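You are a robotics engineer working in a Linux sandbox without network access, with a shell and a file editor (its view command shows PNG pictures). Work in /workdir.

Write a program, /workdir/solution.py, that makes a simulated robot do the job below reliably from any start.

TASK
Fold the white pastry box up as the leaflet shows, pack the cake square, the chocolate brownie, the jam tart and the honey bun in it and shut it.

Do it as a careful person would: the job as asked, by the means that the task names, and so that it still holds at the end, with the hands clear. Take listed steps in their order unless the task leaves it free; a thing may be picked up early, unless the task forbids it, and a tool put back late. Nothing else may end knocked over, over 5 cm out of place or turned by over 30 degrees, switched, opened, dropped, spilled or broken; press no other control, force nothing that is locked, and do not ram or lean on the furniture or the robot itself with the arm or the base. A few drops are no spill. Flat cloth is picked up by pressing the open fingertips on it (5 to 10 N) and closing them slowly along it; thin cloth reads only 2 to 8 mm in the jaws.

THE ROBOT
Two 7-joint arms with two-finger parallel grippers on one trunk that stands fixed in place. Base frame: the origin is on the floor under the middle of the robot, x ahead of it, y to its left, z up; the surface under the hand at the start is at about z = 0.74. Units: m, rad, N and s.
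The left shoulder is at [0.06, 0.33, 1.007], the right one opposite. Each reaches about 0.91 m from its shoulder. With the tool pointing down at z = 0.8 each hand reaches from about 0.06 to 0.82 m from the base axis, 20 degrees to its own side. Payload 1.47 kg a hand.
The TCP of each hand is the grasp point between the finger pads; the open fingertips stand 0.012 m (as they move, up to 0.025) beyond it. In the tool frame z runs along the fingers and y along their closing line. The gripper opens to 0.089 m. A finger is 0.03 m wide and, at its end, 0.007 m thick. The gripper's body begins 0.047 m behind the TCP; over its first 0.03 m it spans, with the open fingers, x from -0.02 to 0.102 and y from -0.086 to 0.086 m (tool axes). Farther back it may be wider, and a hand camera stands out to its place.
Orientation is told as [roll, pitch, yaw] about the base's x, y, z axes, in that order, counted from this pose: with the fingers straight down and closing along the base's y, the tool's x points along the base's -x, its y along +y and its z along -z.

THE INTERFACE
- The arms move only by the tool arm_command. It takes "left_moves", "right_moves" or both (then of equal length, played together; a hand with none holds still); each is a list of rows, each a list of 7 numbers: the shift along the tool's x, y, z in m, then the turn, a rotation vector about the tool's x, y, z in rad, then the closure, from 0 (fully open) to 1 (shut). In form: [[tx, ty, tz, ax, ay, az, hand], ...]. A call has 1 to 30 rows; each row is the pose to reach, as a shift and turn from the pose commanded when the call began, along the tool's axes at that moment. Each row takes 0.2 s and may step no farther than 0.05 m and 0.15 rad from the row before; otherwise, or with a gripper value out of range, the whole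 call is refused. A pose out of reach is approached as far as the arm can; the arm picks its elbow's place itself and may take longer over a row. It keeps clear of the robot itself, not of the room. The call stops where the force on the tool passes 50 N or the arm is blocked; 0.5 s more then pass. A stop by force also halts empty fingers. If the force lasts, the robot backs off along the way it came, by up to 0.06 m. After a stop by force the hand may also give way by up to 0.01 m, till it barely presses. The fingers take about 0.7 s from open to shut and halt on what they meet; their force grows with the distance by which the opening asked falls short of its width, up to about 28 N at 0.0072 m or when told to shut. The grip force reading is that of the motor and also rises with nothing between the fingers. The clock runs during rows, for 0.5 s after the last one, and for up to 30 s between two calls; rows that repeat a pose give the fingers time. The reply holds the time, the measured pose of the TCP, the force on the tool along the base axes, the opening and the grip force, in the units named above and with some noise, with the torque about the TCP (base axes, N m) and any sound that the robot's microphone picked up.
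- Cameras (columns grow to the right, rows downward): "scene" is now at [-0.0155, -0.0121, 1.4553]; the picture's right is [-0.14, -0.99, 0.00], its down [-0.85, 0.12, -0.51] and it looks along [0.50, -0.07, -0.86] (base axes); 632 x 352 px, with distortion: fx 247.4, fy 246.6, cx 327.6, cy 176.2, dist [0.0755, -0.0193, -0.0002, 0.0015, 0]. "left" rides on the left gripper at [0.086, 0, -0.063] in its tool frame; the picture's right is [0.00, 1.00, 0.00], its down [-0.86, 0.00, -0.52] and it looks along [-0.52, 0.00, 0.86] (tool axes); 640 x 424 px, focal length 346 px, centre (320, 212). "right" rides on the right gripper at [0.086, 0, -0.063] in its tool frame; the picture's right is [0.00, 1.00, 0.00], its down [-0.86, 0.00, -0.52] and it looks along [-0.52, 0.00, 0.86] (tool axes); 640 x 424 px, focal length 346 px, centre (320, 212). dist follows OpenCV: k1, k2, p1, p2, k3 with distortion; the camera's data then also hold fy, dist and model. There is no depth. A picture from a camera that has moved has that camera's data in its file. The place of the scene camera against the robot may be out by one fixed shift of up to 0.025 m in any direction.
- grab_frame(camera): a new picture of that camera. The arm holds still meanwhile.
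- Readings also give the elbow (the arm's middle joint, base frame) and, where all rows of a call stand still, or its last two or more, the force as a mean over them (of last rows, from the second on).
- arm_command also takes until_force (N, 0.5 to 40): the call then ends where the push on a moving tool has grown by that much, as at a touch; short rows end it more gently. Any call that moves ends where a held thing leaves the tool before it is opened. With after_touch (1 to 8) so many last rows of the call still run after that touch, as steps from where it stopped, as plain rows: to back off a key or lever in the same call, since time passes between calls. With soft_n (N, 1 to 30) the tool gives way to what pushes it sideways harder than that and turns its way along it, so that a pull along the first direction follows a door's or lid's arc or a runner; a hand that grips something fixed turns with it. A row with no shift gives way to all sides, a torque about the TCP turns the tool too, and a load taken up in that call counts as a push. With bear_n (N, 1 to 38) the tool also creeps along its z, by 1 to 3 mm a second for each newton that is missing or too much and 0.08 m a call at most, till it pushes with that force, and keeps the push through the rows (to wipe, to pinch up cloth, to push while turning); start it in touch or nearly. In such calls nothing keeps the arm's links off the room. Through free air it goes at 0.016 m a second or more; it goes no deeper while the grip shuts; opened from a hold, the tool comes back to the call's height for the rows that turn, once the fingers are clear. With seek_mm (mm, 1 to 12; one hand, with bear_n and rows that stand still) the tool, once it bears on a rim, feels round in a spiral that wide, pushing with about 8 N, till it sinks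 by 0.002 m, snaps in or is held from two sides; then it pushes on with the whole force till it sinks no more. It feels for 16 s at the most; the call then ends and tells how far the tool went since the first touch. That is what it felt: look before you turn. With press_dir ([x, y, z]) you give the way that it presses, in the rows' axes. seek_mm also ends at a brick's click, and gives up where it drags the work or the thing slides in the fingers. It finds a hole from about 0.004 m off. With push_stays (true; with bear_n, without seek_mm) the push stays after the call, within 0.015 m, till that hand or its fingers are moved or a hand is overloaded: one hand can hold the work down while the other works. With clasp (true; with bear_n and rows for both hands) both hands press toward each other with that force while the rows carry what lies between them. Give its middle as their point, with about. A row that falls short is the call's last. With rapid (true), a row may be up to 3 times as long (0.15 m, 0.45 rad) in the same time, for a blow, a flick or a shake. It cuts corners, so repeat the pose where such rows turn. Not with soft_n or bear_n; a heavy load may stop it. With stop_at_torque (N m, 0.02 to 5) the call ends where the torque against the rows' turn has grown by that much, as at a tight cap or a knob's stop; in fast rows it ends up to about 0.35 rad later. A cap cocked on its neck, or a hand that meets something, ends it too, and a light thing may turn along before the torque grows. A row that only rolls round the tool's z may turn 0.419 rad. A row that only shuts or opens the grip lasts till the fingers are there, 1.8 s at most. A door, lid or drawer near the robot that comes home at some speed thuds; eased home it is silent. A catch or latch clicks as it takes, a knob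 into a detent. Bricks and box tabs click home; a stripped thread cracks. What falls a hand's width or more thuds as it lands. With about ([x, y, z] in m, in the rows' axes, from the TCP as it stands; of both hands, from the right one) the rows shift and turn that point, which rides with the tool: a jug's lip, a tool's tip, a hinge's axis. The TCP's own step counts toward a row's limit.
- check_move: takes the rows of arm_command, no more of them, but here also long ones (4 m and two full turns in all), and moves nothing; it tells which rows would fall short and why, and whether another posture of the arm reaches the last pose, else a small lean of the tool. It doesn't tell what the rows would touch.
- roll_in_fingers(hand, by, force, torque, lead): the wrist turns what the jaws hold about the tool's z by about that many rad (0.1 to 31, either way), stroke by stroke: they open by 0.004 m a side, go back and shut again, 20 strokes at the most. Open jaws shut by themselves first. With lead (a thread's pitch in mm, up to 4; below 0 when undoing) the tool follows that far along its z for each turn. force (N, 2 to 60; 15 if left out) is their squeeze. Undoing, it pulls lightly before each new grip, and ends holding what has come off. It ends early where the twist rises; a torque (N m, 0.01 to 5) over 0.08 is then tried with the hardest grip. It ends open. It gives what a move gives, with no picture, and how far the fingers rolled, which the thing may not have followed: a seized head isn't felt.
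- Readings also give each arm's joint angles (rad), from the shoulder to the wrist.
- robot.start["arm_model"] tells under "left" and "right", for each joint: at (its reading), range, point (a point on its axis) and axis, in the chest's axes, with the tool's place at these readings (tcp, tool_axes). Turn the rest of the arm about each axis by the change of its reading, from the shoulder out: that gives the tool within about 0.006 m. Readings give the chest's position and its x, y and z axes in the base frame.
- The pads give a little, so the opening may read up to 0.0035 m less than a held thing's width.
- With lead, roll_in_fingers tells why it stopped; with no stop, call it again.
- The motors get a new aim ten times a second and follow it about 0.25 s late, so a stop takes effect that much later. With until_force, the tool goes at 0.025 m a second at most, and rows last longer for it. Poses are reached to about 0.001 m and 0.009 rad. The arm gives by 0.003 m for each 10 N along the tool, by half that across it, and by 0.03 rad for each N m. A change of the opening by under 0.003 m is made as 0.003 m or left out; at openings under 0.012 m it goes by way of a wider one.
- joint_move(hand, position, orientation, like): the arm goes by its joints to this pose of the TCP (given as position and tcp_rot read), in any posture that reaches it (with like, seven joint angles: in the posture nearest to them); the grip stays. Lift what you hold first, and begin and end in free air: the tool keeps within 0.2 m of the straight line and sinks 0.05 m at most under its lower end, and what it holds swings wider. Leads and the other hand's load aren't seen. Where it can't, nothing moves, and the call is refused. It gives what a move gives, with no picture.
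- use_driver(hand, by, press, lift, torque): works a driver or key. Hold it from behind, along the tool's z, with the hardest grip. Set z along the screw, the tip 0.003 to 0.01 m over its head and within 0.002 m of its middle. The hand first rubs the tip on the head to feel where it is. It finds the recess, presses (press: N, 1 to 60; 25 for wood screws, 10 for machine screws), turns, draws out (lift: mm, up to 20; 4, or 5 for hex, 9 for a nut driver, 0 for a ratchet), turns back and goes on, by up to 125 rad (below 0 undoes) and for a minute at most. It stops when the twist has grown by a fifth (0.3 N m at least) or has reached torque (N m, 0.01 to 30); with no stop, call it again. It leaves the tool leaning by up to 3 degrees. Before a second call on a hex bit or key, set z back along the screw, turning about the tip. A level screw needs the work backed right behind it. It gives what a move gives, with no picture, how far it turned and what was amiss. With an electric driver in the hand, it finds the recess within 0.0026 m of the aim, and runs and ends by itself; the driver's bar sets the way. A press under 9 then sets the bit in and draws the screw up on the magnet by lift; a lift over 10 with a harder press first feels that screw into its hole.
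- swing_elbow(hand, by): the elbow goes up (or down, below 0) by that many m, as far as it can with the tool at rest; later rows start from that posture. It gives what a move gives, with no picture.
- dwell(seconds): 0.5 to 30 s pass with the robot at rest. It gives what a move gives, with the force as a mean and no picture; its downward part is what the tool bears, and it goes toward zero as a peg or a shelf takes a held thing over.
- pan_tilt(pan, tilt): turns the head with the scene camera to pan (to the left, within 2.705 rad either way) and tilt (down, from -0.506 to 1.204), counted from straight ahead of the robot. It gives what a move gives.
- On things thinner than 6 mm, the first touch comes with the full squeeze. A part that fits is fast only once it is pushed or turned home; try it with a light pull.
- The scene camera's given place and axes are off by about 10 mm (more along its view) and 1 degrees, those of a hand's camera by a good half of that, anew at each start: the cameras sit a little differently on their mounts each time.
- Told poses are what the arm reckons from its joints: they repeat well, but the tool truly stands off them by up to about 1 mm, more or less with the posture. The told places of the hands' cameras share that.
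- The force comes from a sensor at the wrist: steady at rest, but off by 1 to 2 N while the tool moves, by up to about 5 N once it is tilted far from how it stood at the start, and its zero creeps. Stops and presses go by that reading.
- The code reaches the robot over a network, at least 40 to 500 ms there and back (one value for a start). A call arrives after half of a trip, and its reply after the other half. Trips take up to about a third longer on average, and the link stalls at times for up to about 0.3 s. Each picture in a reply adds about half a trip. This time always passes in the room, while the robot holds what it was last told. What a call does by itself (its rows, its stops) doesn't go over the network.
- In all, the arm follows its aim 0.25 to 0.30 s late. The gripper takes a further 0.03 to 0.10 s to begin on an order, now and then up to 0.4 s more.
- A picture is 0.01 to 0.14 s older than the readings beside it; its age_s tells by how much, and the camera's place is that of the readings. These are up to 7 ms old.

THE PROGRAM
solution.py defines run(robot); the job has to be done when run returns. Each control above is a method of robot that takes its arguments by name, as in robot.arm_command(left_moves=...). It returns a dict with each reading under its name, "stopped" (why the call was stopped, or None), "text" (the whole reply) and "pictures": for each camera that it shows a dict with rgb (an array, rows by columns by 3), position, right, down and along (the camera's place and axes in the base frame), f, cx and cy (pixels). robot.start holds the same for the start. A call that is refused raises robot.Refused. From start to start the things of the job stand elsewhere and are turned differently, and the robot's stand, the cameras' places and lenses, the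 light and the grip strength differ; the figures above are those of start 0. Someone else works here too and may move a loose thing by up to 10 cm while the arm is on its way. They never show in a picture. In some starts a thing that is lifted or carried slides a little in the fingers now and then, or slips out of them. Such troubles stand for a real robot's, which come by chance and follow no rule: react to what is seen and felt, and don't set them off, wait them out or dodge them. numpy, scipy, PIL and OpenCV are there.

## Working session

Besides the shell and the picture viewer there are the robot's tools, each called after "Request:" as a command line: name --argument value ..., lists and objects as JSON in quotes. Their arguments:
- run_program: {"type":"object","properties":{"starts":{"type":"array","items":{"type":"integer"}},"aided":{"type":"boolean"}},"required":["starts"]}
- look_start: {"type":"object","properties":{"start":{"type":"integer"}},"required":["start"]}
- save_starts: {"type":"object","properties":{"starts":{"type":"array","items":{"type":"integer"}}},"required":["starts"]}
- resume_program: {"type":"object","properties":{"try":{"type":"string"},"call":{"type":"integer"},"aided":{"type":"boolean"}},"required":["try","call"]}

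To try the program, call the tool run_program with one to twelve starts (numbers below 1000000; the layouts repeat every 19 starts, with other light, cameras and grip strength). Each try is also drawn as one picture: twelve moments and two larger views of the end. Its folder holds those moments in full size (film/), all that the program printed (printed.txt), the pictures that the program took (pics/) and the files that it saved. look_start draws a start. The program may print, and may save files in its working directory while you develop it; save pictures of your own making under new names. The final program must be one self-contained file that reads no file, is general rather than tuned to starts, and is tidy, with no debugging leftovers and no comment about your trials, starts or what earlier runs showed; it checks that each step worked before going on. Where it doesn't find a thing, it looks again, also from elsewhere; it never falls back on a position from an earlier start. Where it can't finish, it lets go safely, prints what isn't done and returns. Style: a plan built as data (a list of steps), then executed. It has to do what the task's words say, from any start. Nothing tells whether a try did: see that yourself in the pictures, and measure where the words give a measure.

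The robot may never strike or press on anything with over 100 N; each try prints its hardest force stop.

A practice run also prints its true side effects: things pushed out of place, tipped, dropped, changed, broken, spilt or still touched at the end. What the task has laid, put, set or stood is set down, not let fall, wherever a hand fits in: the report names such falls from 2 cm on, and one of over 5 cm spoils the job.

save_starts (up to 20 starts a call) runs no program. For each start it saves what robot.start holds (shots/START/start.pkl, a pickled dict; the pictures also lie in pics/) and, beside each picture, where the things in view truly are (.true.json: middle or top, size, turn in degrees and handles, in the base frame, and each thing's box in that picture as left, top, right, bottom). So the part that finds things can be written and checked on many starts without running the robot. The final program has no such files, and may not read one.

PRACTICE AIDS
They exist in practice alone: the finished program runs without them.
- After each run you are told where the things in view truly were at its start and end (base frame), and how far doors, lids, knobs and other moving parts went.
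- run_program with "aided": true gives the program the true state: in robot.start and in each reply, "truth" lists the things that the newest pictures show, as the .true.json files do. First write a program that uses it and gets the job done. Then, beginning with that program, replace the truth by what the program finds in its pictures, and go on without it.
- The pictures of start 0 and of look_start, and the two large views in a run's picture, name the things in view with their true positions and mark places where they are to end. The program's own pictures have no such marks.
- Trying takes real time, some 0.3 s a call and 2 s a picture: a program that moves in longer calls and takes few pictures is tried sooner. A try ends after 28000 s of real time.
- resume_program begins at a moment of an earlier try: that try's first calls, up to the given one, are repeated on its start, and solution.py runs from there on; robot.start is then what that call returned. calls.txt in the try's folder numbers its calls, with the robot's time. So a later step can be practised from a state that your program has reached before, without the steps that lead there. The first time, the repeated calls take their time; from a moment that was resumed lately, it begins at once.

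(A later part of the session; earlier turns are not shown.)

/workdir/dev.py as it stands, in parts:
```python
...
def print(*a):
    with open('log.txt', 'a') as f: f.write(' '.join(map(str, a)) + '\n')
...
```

View /workdir/runs/076_start110/film.png

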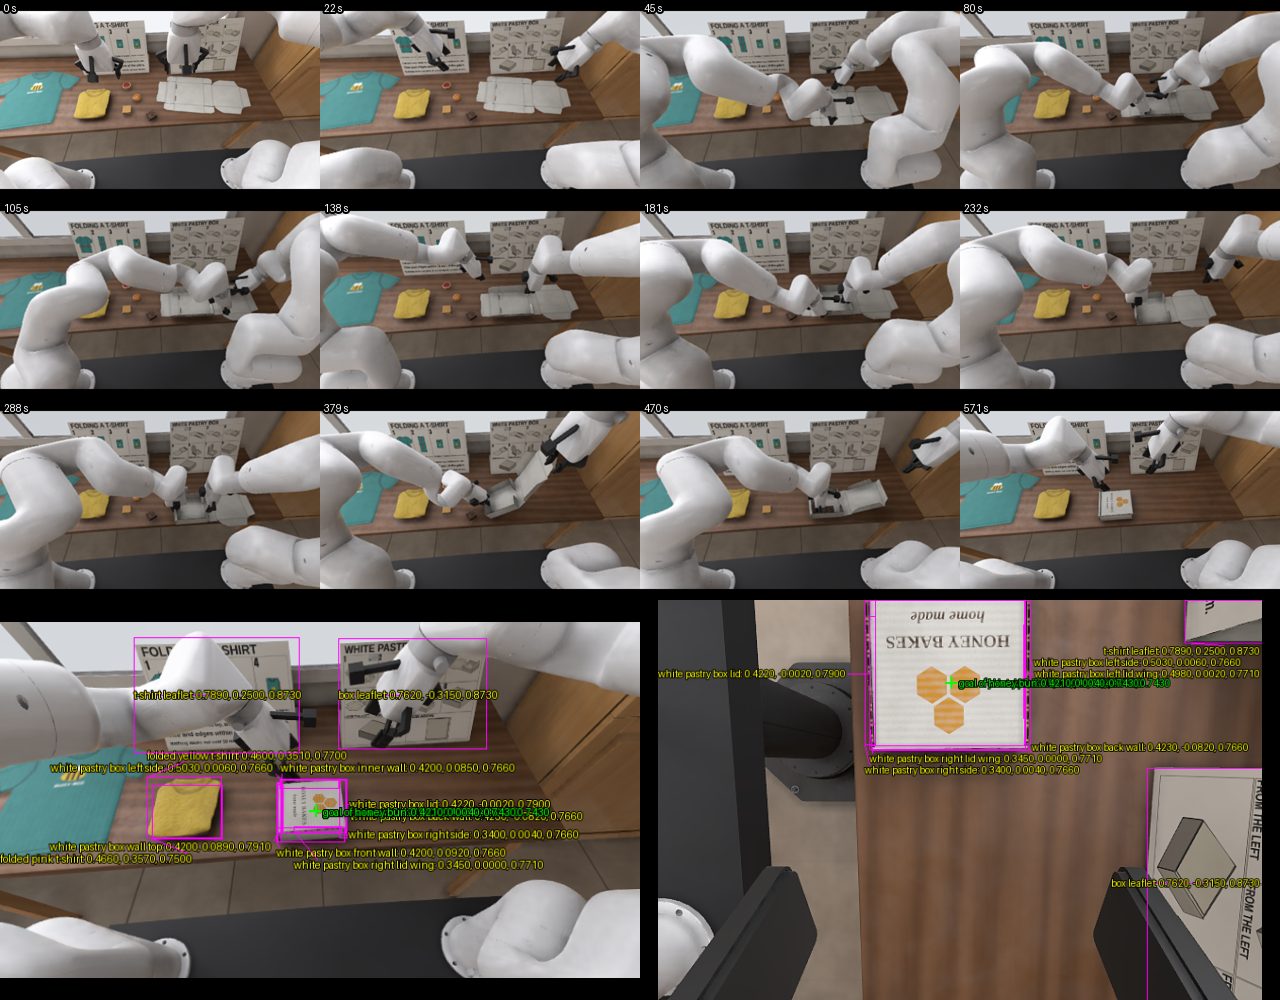

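```bash
cd /workdir && sed -n 175,225p runs/076_start110/calls.txt | tr '\n' ';'; echo; ls runs/076_start110/pics | tr '\n' ' '; cat t17.py; cat src/b2_things.py
```

```text
175 422.4 s arm_command;176 425.1 s arm_command;177 427.5 s arm_command;178 429.8 s arm_command;179 433.5 s arm_command;180 433.7 s grab_frame;181 434.0 s grab_frame;182 436.8 s arm_command;183 437.0 s grab_frame;184 438.5 s arm_command;185 438.7 s grab_frame;186 440.4 s arm_command;187 441.7 s arm_command;188 443.6 s arm_command;189 444.6 s arm_command;190 445.5 s arm_command;191 446.7 s arm_command;192 446.9 s grab_frame;193 449.6 s arm_command;194 449.8 s grab_frame;195 451.8 s arm_command;196 453.9 s arm_command;197 457.1 s arm_command;198 457.3 s grab_frame;199 460.0 s arm_command;200 460.2 s grab_frame;201 461.6 s arm_command;202 461.8 s grab_frame;203 463.4 s arm_command;204 464.8 s arm_command;205 465.7 s arm_command;206 466.0 s grab_frame;207 468.5 s arm_command;208 468.7 s grab_frame;209 470.4 s arm_command;210 472.7 s arm_command;211 474.2 s arm_command;212 474.4 s grab_frame;213 477.6 s arm_command;214 477.9 s grab_frame;215 479.1 s arm_command;216 479.4 s grab_frame;217 480.9 s arm_command;218 482.2 s arm_command;219 483.3 s arm_command;220 483.5 s grab_frame;221 486.3 s arm_command;222 486.5 s grab_frame;223 488.1 s arm_command;224 490.3 s arm_command;225 493.4 s arm_command;
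000_left.json 000_left.png 000_right.json 000_right.png 000_scene.json 000_scene.png 001_scene.json 001_scene.png 005_left.json 005_left.png 006_right.json 006_right.png 009_left.json 009_left.png 010_right.json 010_right.png 012_left.json 012_left.png 013_right.json 013_right.png 016_left.json 016_left.png 018_left.json 018_left.png 019_right.json 019_right.png 027_left.json 027_left.png 028_right.json 028_right.png 044_left.json 044_left.png 045_right.json 045_right.png 057_left.json 057_left.png 058_right.json 058_right.png 071_left.json 071_left.png 072_right.json 072_right.png 085_left.json 085_left.png 086_right.json 086_right.png 100_left.json 100_left.png 101_right.json 101_right.png 114_left.json 114_left.png 115_right.json 115_right.png 124_left.json 124_left.png 125_right.json 125_right.png 140_left.json 140_left.png 141_right.json 141_right.png 169_left.json 169_left.png 171_right.json 171_right.png 179_left.json 179_left.png 180_right.json 180_right.png 204_left.json 204_left.png 205_right.json 205_right.png 219_left.json 219_left.png 220_right.json 220_right.png 222_left.json 222_left.png 224_left.json 224_left.png 232_left.json 232_left.png 234_left.json 234_left.png 238_left.json 238_left.png 240_left.json 240_left.png 242_left.json 242_left.png 246_left.json 246_left.png 248_left.json 248_left.png 253_left.json 253_left.png 255_left.json 255_left.png 257_left.json 257_left.png 261_left.json 261_left.png 263_left.json 263_left.png 267_left.json 267_left.png 270_left.json 270_left.png 272_left.json 272_left.png 277_left.json 277_left.png 279_left.json 279_left.png 283_left.json 283_left.png 290_left.json 290_left.png 291_right.json 291_right.png 309_left.json 309_left.png 310_right.json 310_right.png 312_left.json 312_left.png # t17.py RUN call... : sheet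 of the views taken in these calls -> v/a.png
import sys,glob,pickle,cv2,numpy as np
d=glob.glob(f'/workdir/runs/{sys.argv[1]}*')[0]; want=list(map(int,sys.argv[2:])); L=[]
with open(d+'/views.pkl','rb') as f:
    while True:
        try: o=pickle.load(f)
        except EOFError: break
        if o['n'] in want:
            im=cv2.imdecode(o['pic']['rgb'],1)[...,::-1].copy(); im=cv2.resize(im,(480,318)); cv2.putText(im,str(o['n']),(5,20),0,0.7,(0,255,255),2); L.append(im)
            print(o['n'],{k:(np.round(np.array(v['centre'])*1000).tolist(),v.get('tilt')) for k,v in o['truth'].items() if k in('honey bun','jam tart','cake square','chocolate brownie')})
while len(L)%2 and len(L)>1: L.append(L[0]*0)
cv2.imwrite('v/a.png',np.vstack([np.hstack(L[i:i+2]) for i in range(0,len(L),2)]))

# ------------------------------------------------------------- table, leaflet and pastries

def level_grid(xs, ys, z):
    return np.stack([*np.meshgrid(xs, ys, indexing="ij"), np.full((len(xs), len(ys)), float(z))], axis=-1)


def colours_at(view, grid, state):
    """Log brightness, red over green and green over blue at a grid of points; nan where unseen."""
    colours = cv2.remap(view.tones, view.project(grid, state).astype(np.float32), None, cv2.INTER_LINEAR)
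    colours[~view.shows(grid, state)] = np.nan
    return colours


def wood_tone(view, state):
    tones = colours_at(view, level_grid(np.arange(200, 700, 5), np.arange(-500, 450, 5), 0), state)
    tones = tones[np.isfinite(tones[..., 0])]
    return np.median(tones[np.abs(tones[:, 1] - np.percentile(tones[:, 1], 85) + 0.04) < 0.08], axis=0)


def wooden(tones):
    """From 0 to 1, how much colours, counted from the wood's own, are like wood rather than card or floor."""
    return np.clip(1.3 + (tones[..., 1] + tones[..., 2] - 0.3 * np.abs(tones[..., 0])) / 0.25, 0, 1)


def find_wood_edge(views, state, xs, ys, wood_beyond):
    """The straight edge across x at which the table's wood begins or ends, and how many mm of it are seen."""
    woods, best = [wood_tone(view, state) for view in views], (0, None)
    for yaw in np.arange(-12, 12.1, 0.5):
        frame = Frame(0, ys.mean(), yaw)
        grid = frame.at(level_grid(xs, ys - ys.mean(), 0))
        share = np.array([wooden(colours_at(view, grid, state) - wood) for view, wood in zip(views, woods)])
        step = np.nan_to_num(share[:, 4:] - share[:, :-4]) * (1 if wood_beyond else -1)
        score = np.tanh(step / 0.5).mean(axis=(0, 2)) * np.ptp(ys)
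        top = np.flatnonzero((score > 0.8 * score.max()) & (np.abs(np.arange(len(score)) - score.argmax()) < 5))
        if score.max() > best[0]:
            best = (score.max(), Frame(*frame.at((np.average(xs[2:-2][top], weights=score[top]), 0, 0))[:2], yaw))
    return best[1], best[0]


def turned_shape(profile):
    return np.array([(r * cos(a), r * sin(a), z) for r, z in profile for a in range(0, 360, 10)])


# grips: the openings that hold it without a dent, one for each of its widths;
# period: the turn that leaves its shape as it was, 0 if it is round;
# tones: the least and the greatest brightness, red over green and green over blue, against the table's wood;
# sharpness: the share of its outline that stands out against the wood; nuts: how many show on its top at least.
Pastry = namedtuple("Pastry", "name grips period tones corners sharpness nuts", defaults=(0.8, 0))
BROWNIE = Pastry("chocolate brownie", (44, 38), 180, [(-1.1, -0.2, -0.35), (0.1, 0.04, 0.04)], block(46.5, 40.5, 21.5), 0.45, 5)
BUN = Pastry("honey bun", (47,), 0, [(-0.35, 0.09, 0.15), (0.6, 0.35, 0.8)],
             turned_shape([(23, 1), (25.5, 7), (25, 13), (21, 19), (14, 23)]))
TART = Pastry("jam tart", (45.5,), 0, [(-0.9, 0.0, -0.8), (0.7, 1.4, -0.17)], turned_shape([(21, 0), (24.6, 21)]))
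CAKE = Pastry("cake square", (41.5,), 90, [(-0.3, -0.15, 0.15), (0.9, 0.05, 0.45)], block(44.5, 44.5, 24))
PASTRIES = (BROWNIE, BUN, TART, CAKE)


def nut_spots(tones):
    """Marks the small spots that are brighter and no bluer than what lies round them."""
    ring = np.abs(np.hypot(*np.mgrid[-2:3, -2:3]) - 2) < 0.5
    red, yellow = tones @ np.float32((1, 2 / 3, 1 / 3)), tones @ np.float32((0, 1, 1))
    return ((red > rank_filter(red, 8, footprint=ring) + 0.11) & (yellow > rank_filter(yellow, 8, footprint=ring) - 0.01)
            & (red == cv2.dilate(red, np.ones((3, 3)))))


def find_pastry(view, state, pastry, xs, ys, z=0):
    """The place of a pastry that stands at height z within this grid of 2 mm, or None."""
    tones = (colours_at(view, level_grid(xs, ys, z + 20), state) - wood_tone(view, state)).astype(np.float32)
    smooth = cv2.medianBlur(np.nan_to_num(tones), 5)
    amiss = (smooth - np.clip(smooth, *pastry.tones)) / (0.08, 0.03, 0.04)
    alike = np.exp(-0.5 * (amiss ** 2).sum(axis=-1)) * np.isfinite(tones[..., 0])
    radius = np.hypot(*np.mgrid[-44:45:2, -44:45:2])

    def mean(image, inner, outer):
        ring = (radius >= inner) & (radius < outer)
        return cv2.filter2D(image, -1, ring / ring.sum(), borderType=cv2.BORDER_CONSTANT)

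    core = mean(alike, 0, 17)
    if pastry.nuts:
        nuts = mean(nut_spots(np.nan_to_num(tones)) * alike, 0, 25) * (radius < 25).sum()
        match = core * nuts * (nuts > pastry.nuts)
    else:
        sharp = np.nan_to_num(np.tanh((np.linalg.norm(np.gradient(tones, axis=(0, 1)), axis=(0, 3)) / 0.12) ** 2))
        match = core * (1 - 0.8 * mean(alike, 33, 44)) * mean(sharp, 0, 30)
    if z == 0:
        match *= mean(np.nan_to_num(wooden(tones), nan=0.5), 33, 44) > 0.3
    match = cv2.GaussianBlur(match, (0, 0), 2)
    peaks = np.argwhere((match == cv2.dilate(match, np.ones((15, 15)))) & (core > 0.4) & (match > 0.02))
    for i, j in sorted(peaks, key=lambda peak: -match[tuple(peak)])[:4]:
        place, share = fit_pastry(view, state, pastry, Frame(xs[i], ys[j], 0), z)
        if share > pastry.sharpness and (pastry not in (BUN, CAKE) or looks_round(view, state, place, z) == (pastry is BUN)):
            return place
    return None


def looks_round(view, state, place, z):
    """Tells the bun from the cake square, which is much the same colour."""
    return fit_pastry(view, state, BUN, place, z)[1] > fit_pastry(view, state, CAKE, place, z)[1] + 0.06


def fit_pastry(view, state, pastry, place, z=0, in_sight=0.95):
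    """Lays the pastry's outline on the picture's edges; gives its place and the share of outline found."""
    slopes = np.stack(np.gradient(cv2.GaussianBlur(view.tones, (0, 0), 1.0) * np.float32((1, 3, 3)), axis=(0, 1))[::-1], axis=-1)

    def best_near(shape, frame, spread, pitch):
        corners = frame.at(shape) + z * UP
        pixels = view.project(corners, state)
        hull = cv2.convexHull(pixels.astype(np.float32), returnPoints=False).ravel()
        sides = [(a, b, int(np.linalg.norm(pixels[a] - pixels[b]) / 4) + 1) for a, b in zip(hull, np.roll(hull, -1))]
        points = np.array([corners[a] + (corners[b] - corners[a]) * (k + 0.5) / n for a, b, n in sides for k in range(n)])
        normals = np.array([unit((pixels[b] - pixels[a])[::-1] * (1, -1)) for a, b, n in sides for _ in range(n)])
        seen = view.shows(points, state)
        steps = np.arange(-spread, spread + 0.01, pitch)
        shifts = level_grid(steps, steps, 0).reshape(-1, 3)
        at = view.project(points + shifts[:, None], state).astype(np.float32)
        slope = sum(cv2.remap(slopes[..., k], at, None, cv2.INTER_LINEAR) * normals[:, k:k + 1] for k in (0, 1))
        slope = uniform_filter1d(slope, max(3, len(points) // 12), axis=1, mode="wrap")
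        score = (np.tanh(np.linalg.norm(slope, axis=-1) / 0.08) * seen).sum(axis=1) / max(seen.sum(), in_sight * len(seen))
        return score.max(), Frame(*(frame.origin + shifts[score.argmax()])[:2], frame.yaw)

    def best(shape, frames, spread, pitch):
        return max((best_near(shape, frame, spread, pitch) for frame in frames), key=lambda found: found[0])

    def fit(shape):
        _, rough = best(shape, [Frame(place.x, place.y, yaw) for yaw in range(0, max(pastry.period, 1), 4)], 12, 1.2)
        return best(shape, [Frame(rough.x, rough.y, rough.yaw + by) for by in (range(-3, 4) if pastry.period else [0])], 1.5, 0.3)

    share, found = fit(pastry.corners)
    if pastry is BUN and share < 0.9:
        share_on_back, found_on_back = fit(BUN.corners * (1, 1, -1) + 24 * UP)
        if share_on_back > share + 0.08:
            return found_on_back, share_on_back
    return found, share
```

```bash
cd /workdir && cat > sheet.py <<'E'
import sys,glob,cv2,numpy as np
d=glob.glob(f'/workdir/runs/{sys.argv[1]}*')[0]; L=[]
for n in sys.argv[2:]:
    im=cv2.imread(glob.glob(f'{d}/pics/{n}*.png')[0]); im=cv2.resize(im,(640,424)); cv2.putText(im,n,(5,20),0,0.7,(0,255,255),2); L.append(im)
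while len(L)%2 and len(L)>1: L.append(L[0]*0)
cv2.imwrite('v/a.png',np.vstack([np.hstack(L[i:i+2]) for i in range(0,len(L),2)]))
E
python3 sheet.py 076_start110 222 224 232 238; cat runs/076_start110/pics/224_left.json
```

```text
{"position": [0.2866, -0.0151, 0.861], "right": [-0.4967, 0.8679, -0.0023], "down": [0.7428, 0.4264, 0.5161], "along": [0.4488, 0.2546, -0.8566], "f": 346.5, "cx": 320.0, "cy": 212.0, "age_s": 0.044}
```

View /workdir/v/a.png

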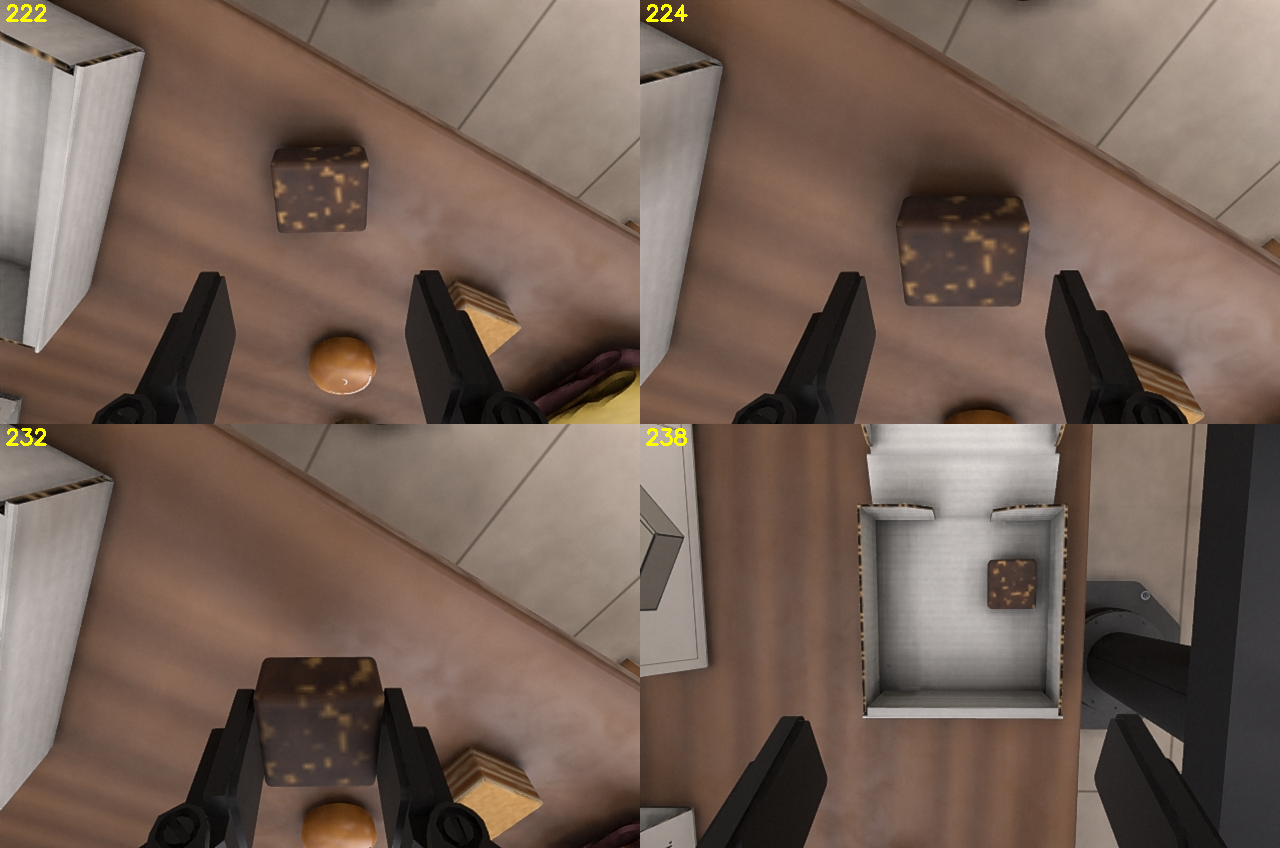

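```bash
cd /workdir && cat > solution.py <<'E'
def run(robot):
    def show(r): print(round(r["time"],1), r["left_finger_gap"], r["left_gripper_force"], r["left_contact_force"], r.get("stopped"), r["text"][:0])
    show(robot.start)
    def grip(g): 
        r=robot.arm_command(left_moves=[[0,0,0,0,0,0,1-g/88.9]]*3); print('ask',g,end=' '); show(r)
    grip(44)
    for _ in range(4):
        show(robot.dwell(seconds=0.5))
    grip(54); grip(44); grip(44); grip(54); grip(43); grip(54); grip(42.5);grip(54); grip(42)
E
```

```text
(no output)
```

Request:
resume_program --try "076_start110" --call 186

```text
start 110: the program ran to its end; ended at 461 s after 14 calls; force stops 0; side effects: bake brownie is still touched; picture: runs/077_start110/film.png
truly, at the start (base frame, m): white pastry box middle [0.503, -0.2, 0.741], turned 171.0 degrees; cake square middle [0.406, 0.163, 0.752], turned -89.0 degrees; white pastry box inside top [0.502, -0.202, 0.743], turned 171.0 degrees; chocolate brownie middle [0.362, 0.029, 0.751], turned -60.0 degrees; jam tart middle [0.579, 0.178, 0.75], turned -169.0 degrees; honey bun middle [0.487, 0.113, 0.752], turned 32.0 degrees; folded yellow t-shirt middle [0.46, 0.351, 0.77], turned -89.0 degrees; folded pink t-shirt middle [0.466, 0.357, 0.75], turned -91.0 degrees; white pastry box right front ear middle [0.416, -0.072, 0.741], turned to -0.0 degrees (shut 90.0, open 0.0); white pastry box right side middle [0.398, -0.183, 0.741], turned to 0.0 degrees (shut 90.0, open 0.0); white pastry box front wall middle [0.521, -0.09, 0.741], turned to -0.0 degrees (shut 90.0, open 0.0); white pastry box wall top middle [0.525, -0.063, 0.741], turned to -0.0 degrees (shut 90.0, open 0.0); white pastry box inner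 wall middle [0.53, -0.036, 0.741], turned to 0.0 degrees (shut 90.0, open 0.0); white pastry box right back ear middle [0.38, -0.292, 0.741], turned to 0.0 degrees (shut 90.0, open 0.0); white pastry box back wall middle [0.484, -0.31, 0.741], turned to -0.0 degrees (shut 90.0, open 0.0); t-shirt leaflet middle [0.789, 0.25, 0.873], turned -90.0 degrees
truly, at the end (base frame, m): white pastry box middle [0.422, -0.16, 0.741], turned -180.0 degrees; cake square middle [0.406, 0.163, 0.752], turned -89.0 degrees; white pastry box inside top [0.423, -0.162, 0.743], turned -180.0 degrees; chocolate brownie middle [0.363, 0.027, 0.751], turned -60.0 degrees; jam tart middle [0.579, 0.178, 0.75], turned -169.0 degrees; honey bun middle [0.487, 0.113, 0.752], turned 32.0 degrees; white pastry box right front ear middle [0.37, -0.077, 0.765], turned to 89.6 degrees (shut 90.0, open 0.0); white pastry box front wall middle [0.422, -0.073, 0.766], turned to 89.4 degrees (shut 90.0, open 0.0); white pastry box wall top middle [0.422, -0.077, 0.79], turned to 92.4 degrees (shut 90.0, open 0.0); white pastry box inner wall middle [0.422, -0.08, 0.766], turned to 86.7 degrees (shut 90.0, open 0.0); white pastry box left front ear middle [0.474, -0.077, 0.766], turned to 89.6 degrees (shut 90.0, open 0.0); white pastry box lid flap middle [0.423, -0.442, 0.845], turned to 64.1 degrees (shut 90.0, open 0.0); white pastry box right side middle [0.342, -0.16, 0.766], turned to 91.2 degrees (shut 90.0, open 0.0); white pastry box left side middle [0.504, -0.16, 0.766], turned to 90.0 degrees (shut 90.0, open 0.0); white pastry box right lid wing middle [0.347, -0.363, 0.812], turned to 92.1 degrees (shut 90.0, open 0.0); white pastry box lid middle [0.423, -0.367, 0.793], turned to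 -0.4 degrees (shut 90.0, open 0.0)
truly, parts that move: white pastry box right front ear turns from 90 (shut) to 0 (open) degrees: -0 at the start, -3.2 to 172 on the way, 89.6 at the end; white pastry box right side turns from 90 (shut) to 0 (open) degrees: 0 at the start, 0 to 137 on the way, 91.2 at the end; white pastry box front wall turns from 90 (shut) to 0 (open) degrees: -0 at the start, -0 to 92.6 on the way, 89.4 at the end; white pastry box wall top turns from 90 (shut) to 0 (open) degrees: -0 at the start, -0 to 98.5 on the way, 92.4 at the end; white pastry box inner wall turns from 90 (shut) to 0 (open) degrees: 0 at the start, 0 to 110.1 on the way, 86.7 at the end; white pastry box right back ear turns from 90 (shut) to 0 (open) degrees: 0 at the start, -4.9 to 172 on the way, 91.3 at the end; white pastry box back wall turns from 90 (shut) to 0 (open) degrees: -0 at the start, -0 to 91.2 on the way, 23.5 at the end; white pastry box lid turns from 90 (shut) to 0 (open) degrees: 0 at the start, -2.7 to 5.1 on the way, -0.4 at the end
440.4 0.054 0.0 [-0.5, 0.2, 0.1] None 
ask 44 441.9 0.0448 1.3 [-0.3, 0.0, 0.8] None 
443.1 0.0448 1.6 [-0.2, -0.3, 1.0] None 
444.4 0.0448 1.5 [-0.2, -0.3, 0.9] None 
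445.6 0.0448 1.8 [-0.2, -0.1, 1.0] None 
446.8 0.0448 1.8 [0.0, -0.4, 1.0] None 
ask 54 448.4 0.0536 0.1 [-0.4, 0.1, 0.1] None 
ask 44 449.9 0.0444 1.4 [-0.3, -0.1, 0.6] None 
ask 44 451.2 0.0444 2.0 [-0.1, -0.2, 0.9] None 
ask 54 452.8 0.0544 0.0 [-0.4, -0.1, -0.1] None 
ask 43 454.6 0.0448 4.9 [-0.4, 0.2, 0.4] stopped in row 3 (left hand): the held thing left the tool; the commanded pose is now the measured one 
ask 54 456.1 0.054 0.1 [-0.4, 0.0, -0.1] None 
ask 42.5 457.7 0.0428 2.7 [-0.3, 0.1, 0.6] None 
ask 54 459.2 0.0536 0.1 [-0.2, 0.1, -0.2] None 
ask 42 460.7 0.0428 3.4 [-0.1, -0.5, 1.3] None
```

```bash
cd /workdir && cat > solution.py <<'E'
def run(robot):
    r=robot.start
    print(r["time"], r["left_position"], r["left_finger_gap"], r["left_gripper_force"], r["left_contact_force"], r.get("stopped"), '|', r["text"][:300])
E
ls -la runs/076_start110/ runs/077_start110; ls -a runs | head -5
```

```text
runs/076_start110/:
total 1456
drwxr-xr-x   4 agent agent    4096 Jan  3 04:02 .
drwxr-xr-x 118 agent agent    4096 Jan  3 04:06 ..
-rw-r--r--   1 agent agent    6207 Jan  1  1970 calls.txt
drwxr-xr-x   2 agent agent    4096 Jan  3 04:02 film
-rw-r--r--   1 agent agent 1385148 Jan  1  1970 film.png
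drwxr-xr-x   2 agent agent    4096 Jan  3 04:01 pics
-rw-r--r--   1 agent agent       0 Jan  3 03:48 printed.txt
-rw-r--r--   1 agent agent   76032 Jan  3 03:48 solution.py

runs/077_start110:
total 1360
drwxr-xr-x   3 agent agent    4096 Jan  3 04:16 .
drwxr-xr-x 118 agent agent    4096 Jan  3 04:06 ..
-rw-r--r--   1 agent agent    4576 Jan  1  1970 calls.txt
drwxr-xr-x   2 agent agent    4096 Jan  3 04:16 film
-rw-r--r--   1 agent agent 1363951 Jan  1  1970 film.png
-rw-r--r--   1 agent agent     778 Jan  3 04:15 printed.txt
-rw-r--r--   1 agent agent     473 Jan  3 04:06 solution.py
.
..
003_start5
004_start5
005_start5
```

Request:
resume_program --try "076_start110" --call 187

```text
start 110: the program ran to its end; ended at 442 s after 0 calls; force stops 0; side effects: bake brownie is still touched; picture: runs/078_start110/film.png
truly, at the start (base frame, m): white pastry box middle [0.503, -0.2, 0.741], turned 171.0 degrees; cake square middle [0.406, 0.163, 0.752], turned -89.0 degrees; white pastry box inside top [0.502, -0.202, 0.743], turned 171.0 degrees; chocolate brownie middle [0.362, 0.029, 0.751], turned -60.0 degrees; jam tart middle [0.579, 0.178, 0.75], turned -169.0 degrees; honey bun middle [0.487, 0.113, 0.752], turned 32.0 degrees; folded yellow t-shirt middle [0.46, 0.351, 0.77], turned -89.0 degrees; folded pink t-shirt middle [0.466, 0.357, 0.75], turned -91.0 degrees; white pastry box right front ear middle [0.416, -0.072, 0.741], turned to -0.0 degrees (shut 90.0, open 0.0); white pastry box right side middle [0.398, -0.183, 0.741], turned to 0.0 degrees (shut 90.0, open 0.0); white pastry box front wall middle [0.521, -0.09, 0.741], turned to -0.0 degrees (shut 90.0, open 0.0); white pastry box wall top middle [0.525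, -0.063, 0.741], turned to -0.0 degrees (shut 90.0, open 0.0); white pastry box inner wall middle [0.53, -0.036, 0.741], turned to 0.0 degrees (shut 90.0, open 0.0); white pastry box right back ear middle [0.38, -0.292, 0.741], turned to 0.0 degrees (shut 90.0, open 0.0); white pastry box back wall middle [0.484, -0.31, 0.741], turned to -0.0 degrees (shut 90.0, open 0.0); t-shirt leaflet middle [0.789, 0.25, 0.873], turned -90.0 degrees
truly, at the end (base frame, m): white pastry box middle [0.422, -0.16, 0.741], turned -180.0 degrees; cake square middle [0.406, 0.163, 0.752], turned -89.0 degrees; white pastry box inside top [0.423, -0.162, 0.743], turned -180.0 degrees; chocolate brownie middle [0.363, 0.028, 0.751], turned -60.0 degrees; honey bun middle [0.487, 0.113, 0.752], turned 32.0 degrees; white pastry box right front ear middle [0.37, -0.077, 0.765], turned to 89.6 degrees (shut 90.0, open 0.0); white pastry box front wall middle [0.422, -0.073, 0.766], turned to 89.4 degrees (shut 90.0, open 0.0); white pastry box wall top middle [0.422, -0.077, 0.79], turned to 92.4 degrees (shut 90.0, open 0.0); white pastry box lid flap middle [0.423, -0.442, 0.845], turned to 64.1 degrees (shut 90.0, open 0.0); white pastry box right side middle [0.342, -0.16, 0.766], turned to 91.2 degrees (shut 90.0, open 0.0); white pastry box left side middle [0.504, -0.16, 0.766], turned to 90.0 degrees (shut 90.0, open 0.0); white pastry box right lid wing middle [0.347, -0.363, 0.812], turned to 92.1 degrees (shut 90.0, open 0.0); white pastry box lid middle [0.423, -0.367, 0.793], turned to -0.4 degrees (shut 90.0, open 0.0); white pastry box left lid wing middle [0.499, -0.362, 0.812], turned to 92.1 degrees (shut 90.0, open 0.0); white pastry box right back ear middle [0.369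, -0.243, 0.765], turned to 91.3 degrees (shut 90.0, open 0.0); white pastry box left back ear middle [0.477, -0.243, 0.766], turned to 89.7 degrees (shut 90.0, open 0.0)
truly, parts that move: white pastry box right front ear turns from 90 (shut) to 0 (open) degrees: -0 at the start, -0 to 89.6 on the way, 89.6 at the end; white pastry box right side turns from 90 (shut) to 0 (open) degrees: 0 at the start, 0 to 91.2 on the way, 91.2 at the end; white pastry box front wall turns from 90 (shut) to 0 (open) degrees: -0 at the start, -0 to 89.4 on the way, 89.4 at the end; white pastry box wall top turns from 90 (shut) to 0 (open) degrees: -0 at the start, -0 to 92.4 on the way, 92.4 at the end; white pastry box inner wall turns from 90 (shut) to 0 (open) degrees: 0 at the start, 0 to 0 on the way, 0 at the end; white pastry box right back ear turns from 90 (shut) to 0 (open) degrees: 0 at the start, 0 to 91.3 on the way, 91.3 at the end; white pastry box back wall turns from 90 (shut) to 0 (open) degrees: -0 at the start, -0 to -0 on the way, -0 at the end; white pastry box lid flap turns from 90 (shut) to 0 (open) degrees: 64.1 at the start, 64.1 to 64.1 on the way, 64.1 at the end
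441.7 [0.3631, 0.0279, 0.7706] 0.0444 1.6 [-0.2, 0.0, -0.1] None | time: 441.7
left_position: [0.3631, 0.0279, 0.7706]
left_tcp_rot: [-0.002, 0.002, 0.52]
left_contact_force: [-0.2, 0.0, -0.1]
left_mean force: [-0.34, 0.09, -0.09]
left_moment: [0.01, -0.01, -0.01]
left_finger_gap: 0.0444
left_gripper_force: 1.6
left_joint angles: [0.84, 0.234, -0.054, 2.405, 0.03,
```

Request:
resume_program --try "076_start110" --call 188

```text
start 110: the program ran to its end; ended at 444 s after 0 calls; force stops 0; side effects: bake brownie broken; bake brownie is still touched; picture: runs/079_start110/film.png
truly, at the start (base frame, m): white pastry box middle [0.503, -0.2, 0.741], turned 171.0 degrees; cake square middle [0.406, 0.163, 0.752], turned -89.0 degrees; white pastry box inside top [0.502, -0.202, 0.743], turned 171.0 degrees; chocolate brownie middle [0.362, 0.029, 0.751], turned -60.0 degrees; jam tart middle [0.579, 0.178, 0.75], turned -169.0 degrees; honey bun middle [0.487, 0.113, 0.752], turned 32.0 degrees; folded yellow t-shirt middle [0.46, 0.351, 0.77], turned -89.0 degrees; folded pink t-shirt middle [0.466, 0.357, 0.75], turned -91.0 degrees; white pastry box right front ear middle [0.416, -0.072, 0.741], turned to -0.0 degrees (shut 90.0, open 0.0); white pastry box right side middle [0.398, -0.183, 0.741], turned to 0.0 degrees (shut 90.0, open 0.0); white pastry box front wall middle [0.521, -0.09, 0.741], turned to -0.0 degrees (shut 90.0, open 0.0); white pastry box wall top middle [0.525, -0.063, 0.741], turned to -0.0 degrees (shut 90.0, open 0.0); white pastry box inner wall middle [0.53, -0.036, 0.741], turned to 0.0 degrees (shut 90.0, open 0.0); white pastry box right back ear middle [0.38, -0.292, 0.741], turned to 0.0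 degrees (shut 90.0, open 0.0); white pastry box back wall middle [0.484, -0.31, 0.741], turned to -0.0 degrees (shut 90.0, open 0.0); t-shirt leaflet middle [0.789, 0.25, 0.873], turned -90.0 degrees
truly, at the end (base frame, m): white pastry box middle [0.422, -0.16, 0.741], turned -180.0 degrees; cake square middle [0.406, 0.163, 0.752], turned -89.0 degrees; white pastry box inside top [0.423, -0.162, 0.743], turned -180.0 degrees; chocolate brownie middle [0.362, 0.028, 0.751], turned -60.0 degrees; honey bun middle [0.487, 0.113, 0.752], turned 32.0 degrees; white pastry box right front ear middle [0.37, -0.077, 0.765], turned to 89.6 degrees (shut 90.0, open 0.0); white pastry box front wall middle [0.422, -0.073, 0.766], turned to 89.4 degrees (shut 90.0, open 0.0); white pastry box wall top middle [0.422, -0.077, 0.79], turned to 92.4 degrees (shut 90.0, open 0.0); white pastry box lid flap middle [0.423, -0.442, 0.845], turned to 64.1 degrees (shut 90.0, open 0.0); white pastry box right side middle [0.342, -0.16, 0.766], turned to 91.2 degrees (shut 90.0, open 0.0); white pastry box left side middle [0.504, -0.16, 0.766], turned to 90.0 degrees (shut 90.0, open 0.0); white pastry box right lid wing middle [0.347, -0.363, 0.812], turned to 92.1 degrees (shut 90.0, open 0.0); white pastry box lid middle [0.423, -0.367, 0.793], turned to -0.4 degrees (shut 90.0, open 0.0); white pastry box left lid wing middle [0.499, -0.362, 0.812], turned to 92.1 degrees (shut 90.0, open 0.0); white pastry box right back ear middle [0.369, -0.243, 0.765], turned to 91.3 degrees (shut 90.0, open 0.0); white pastry box left back ear middle [0.477, -0.243, 0.766], turned to 89.7 degrees (shut 90.0, open 0.0)
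truly, parts that move: white pastry box right front ear turns from 90 (shut) to 0 (open) degrees: -0 at the start, -0 to 89.6 on the way, 89.6 at the end; white pastry box right side turns from 90 (shut) to 0 (open) degrees: 0 at the start, 0 to 91.2 on the way, 91.2 at the end; white pastry box front wall turns from 90 (shut) to 0 (open) degrees: -0 at the start, -0 to 89.4 on the way, 89.4 at the end; white pastry box wall top turns from 90 (shut) to 0 (open) degrees: -0 at the start, -0 to 92.4 on the way, 92.4 at the end; white pastry box inner wall turns from 90 (shut) to 0 (open) degrees: 0 at the start, 0 to 0 on the way, 0 at the end; white pastry box right back ear turns from 90 (shut) to 0 (open) degrees: 0 at the start, 0 to 91.3 on the way, 91.3 at the end; white pastry box back wall turns from 90 (shut) to 0 (open) degrees: -0 at the start, -0 to -0 on the way, -0 at the end; white pastry box lid flap turns from 90 (shut) to 0 (open) degrees: 64.1 at the start, 64.1 to 64.1 on the way, 64.1 at the end
443.6 [0.363, 0.028, 0.7721] 0.04 7.8 [-0.3, 0.2, 0.3] stopped in row 3 (left hand): the held thing left the tool; the commanded pose is now the measured one | time: 443.6
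left_position: [0.363, 0.028, 0.7721]
left_tcp_rot: [0.0, 0.002, 0.52]
left_contact_force: [-0.3, 0.2, 0.3]
left_mean force: [-0.33, 0.27, 0.13]
left_moment: [0.0, -0.04, -0.02]
left_finger_gap: 0.04
left_gripper_force: 7.8
left_joint angles: [0.84, 0.229, -0.054, 2.405, 0.028, 0.508, -1
```

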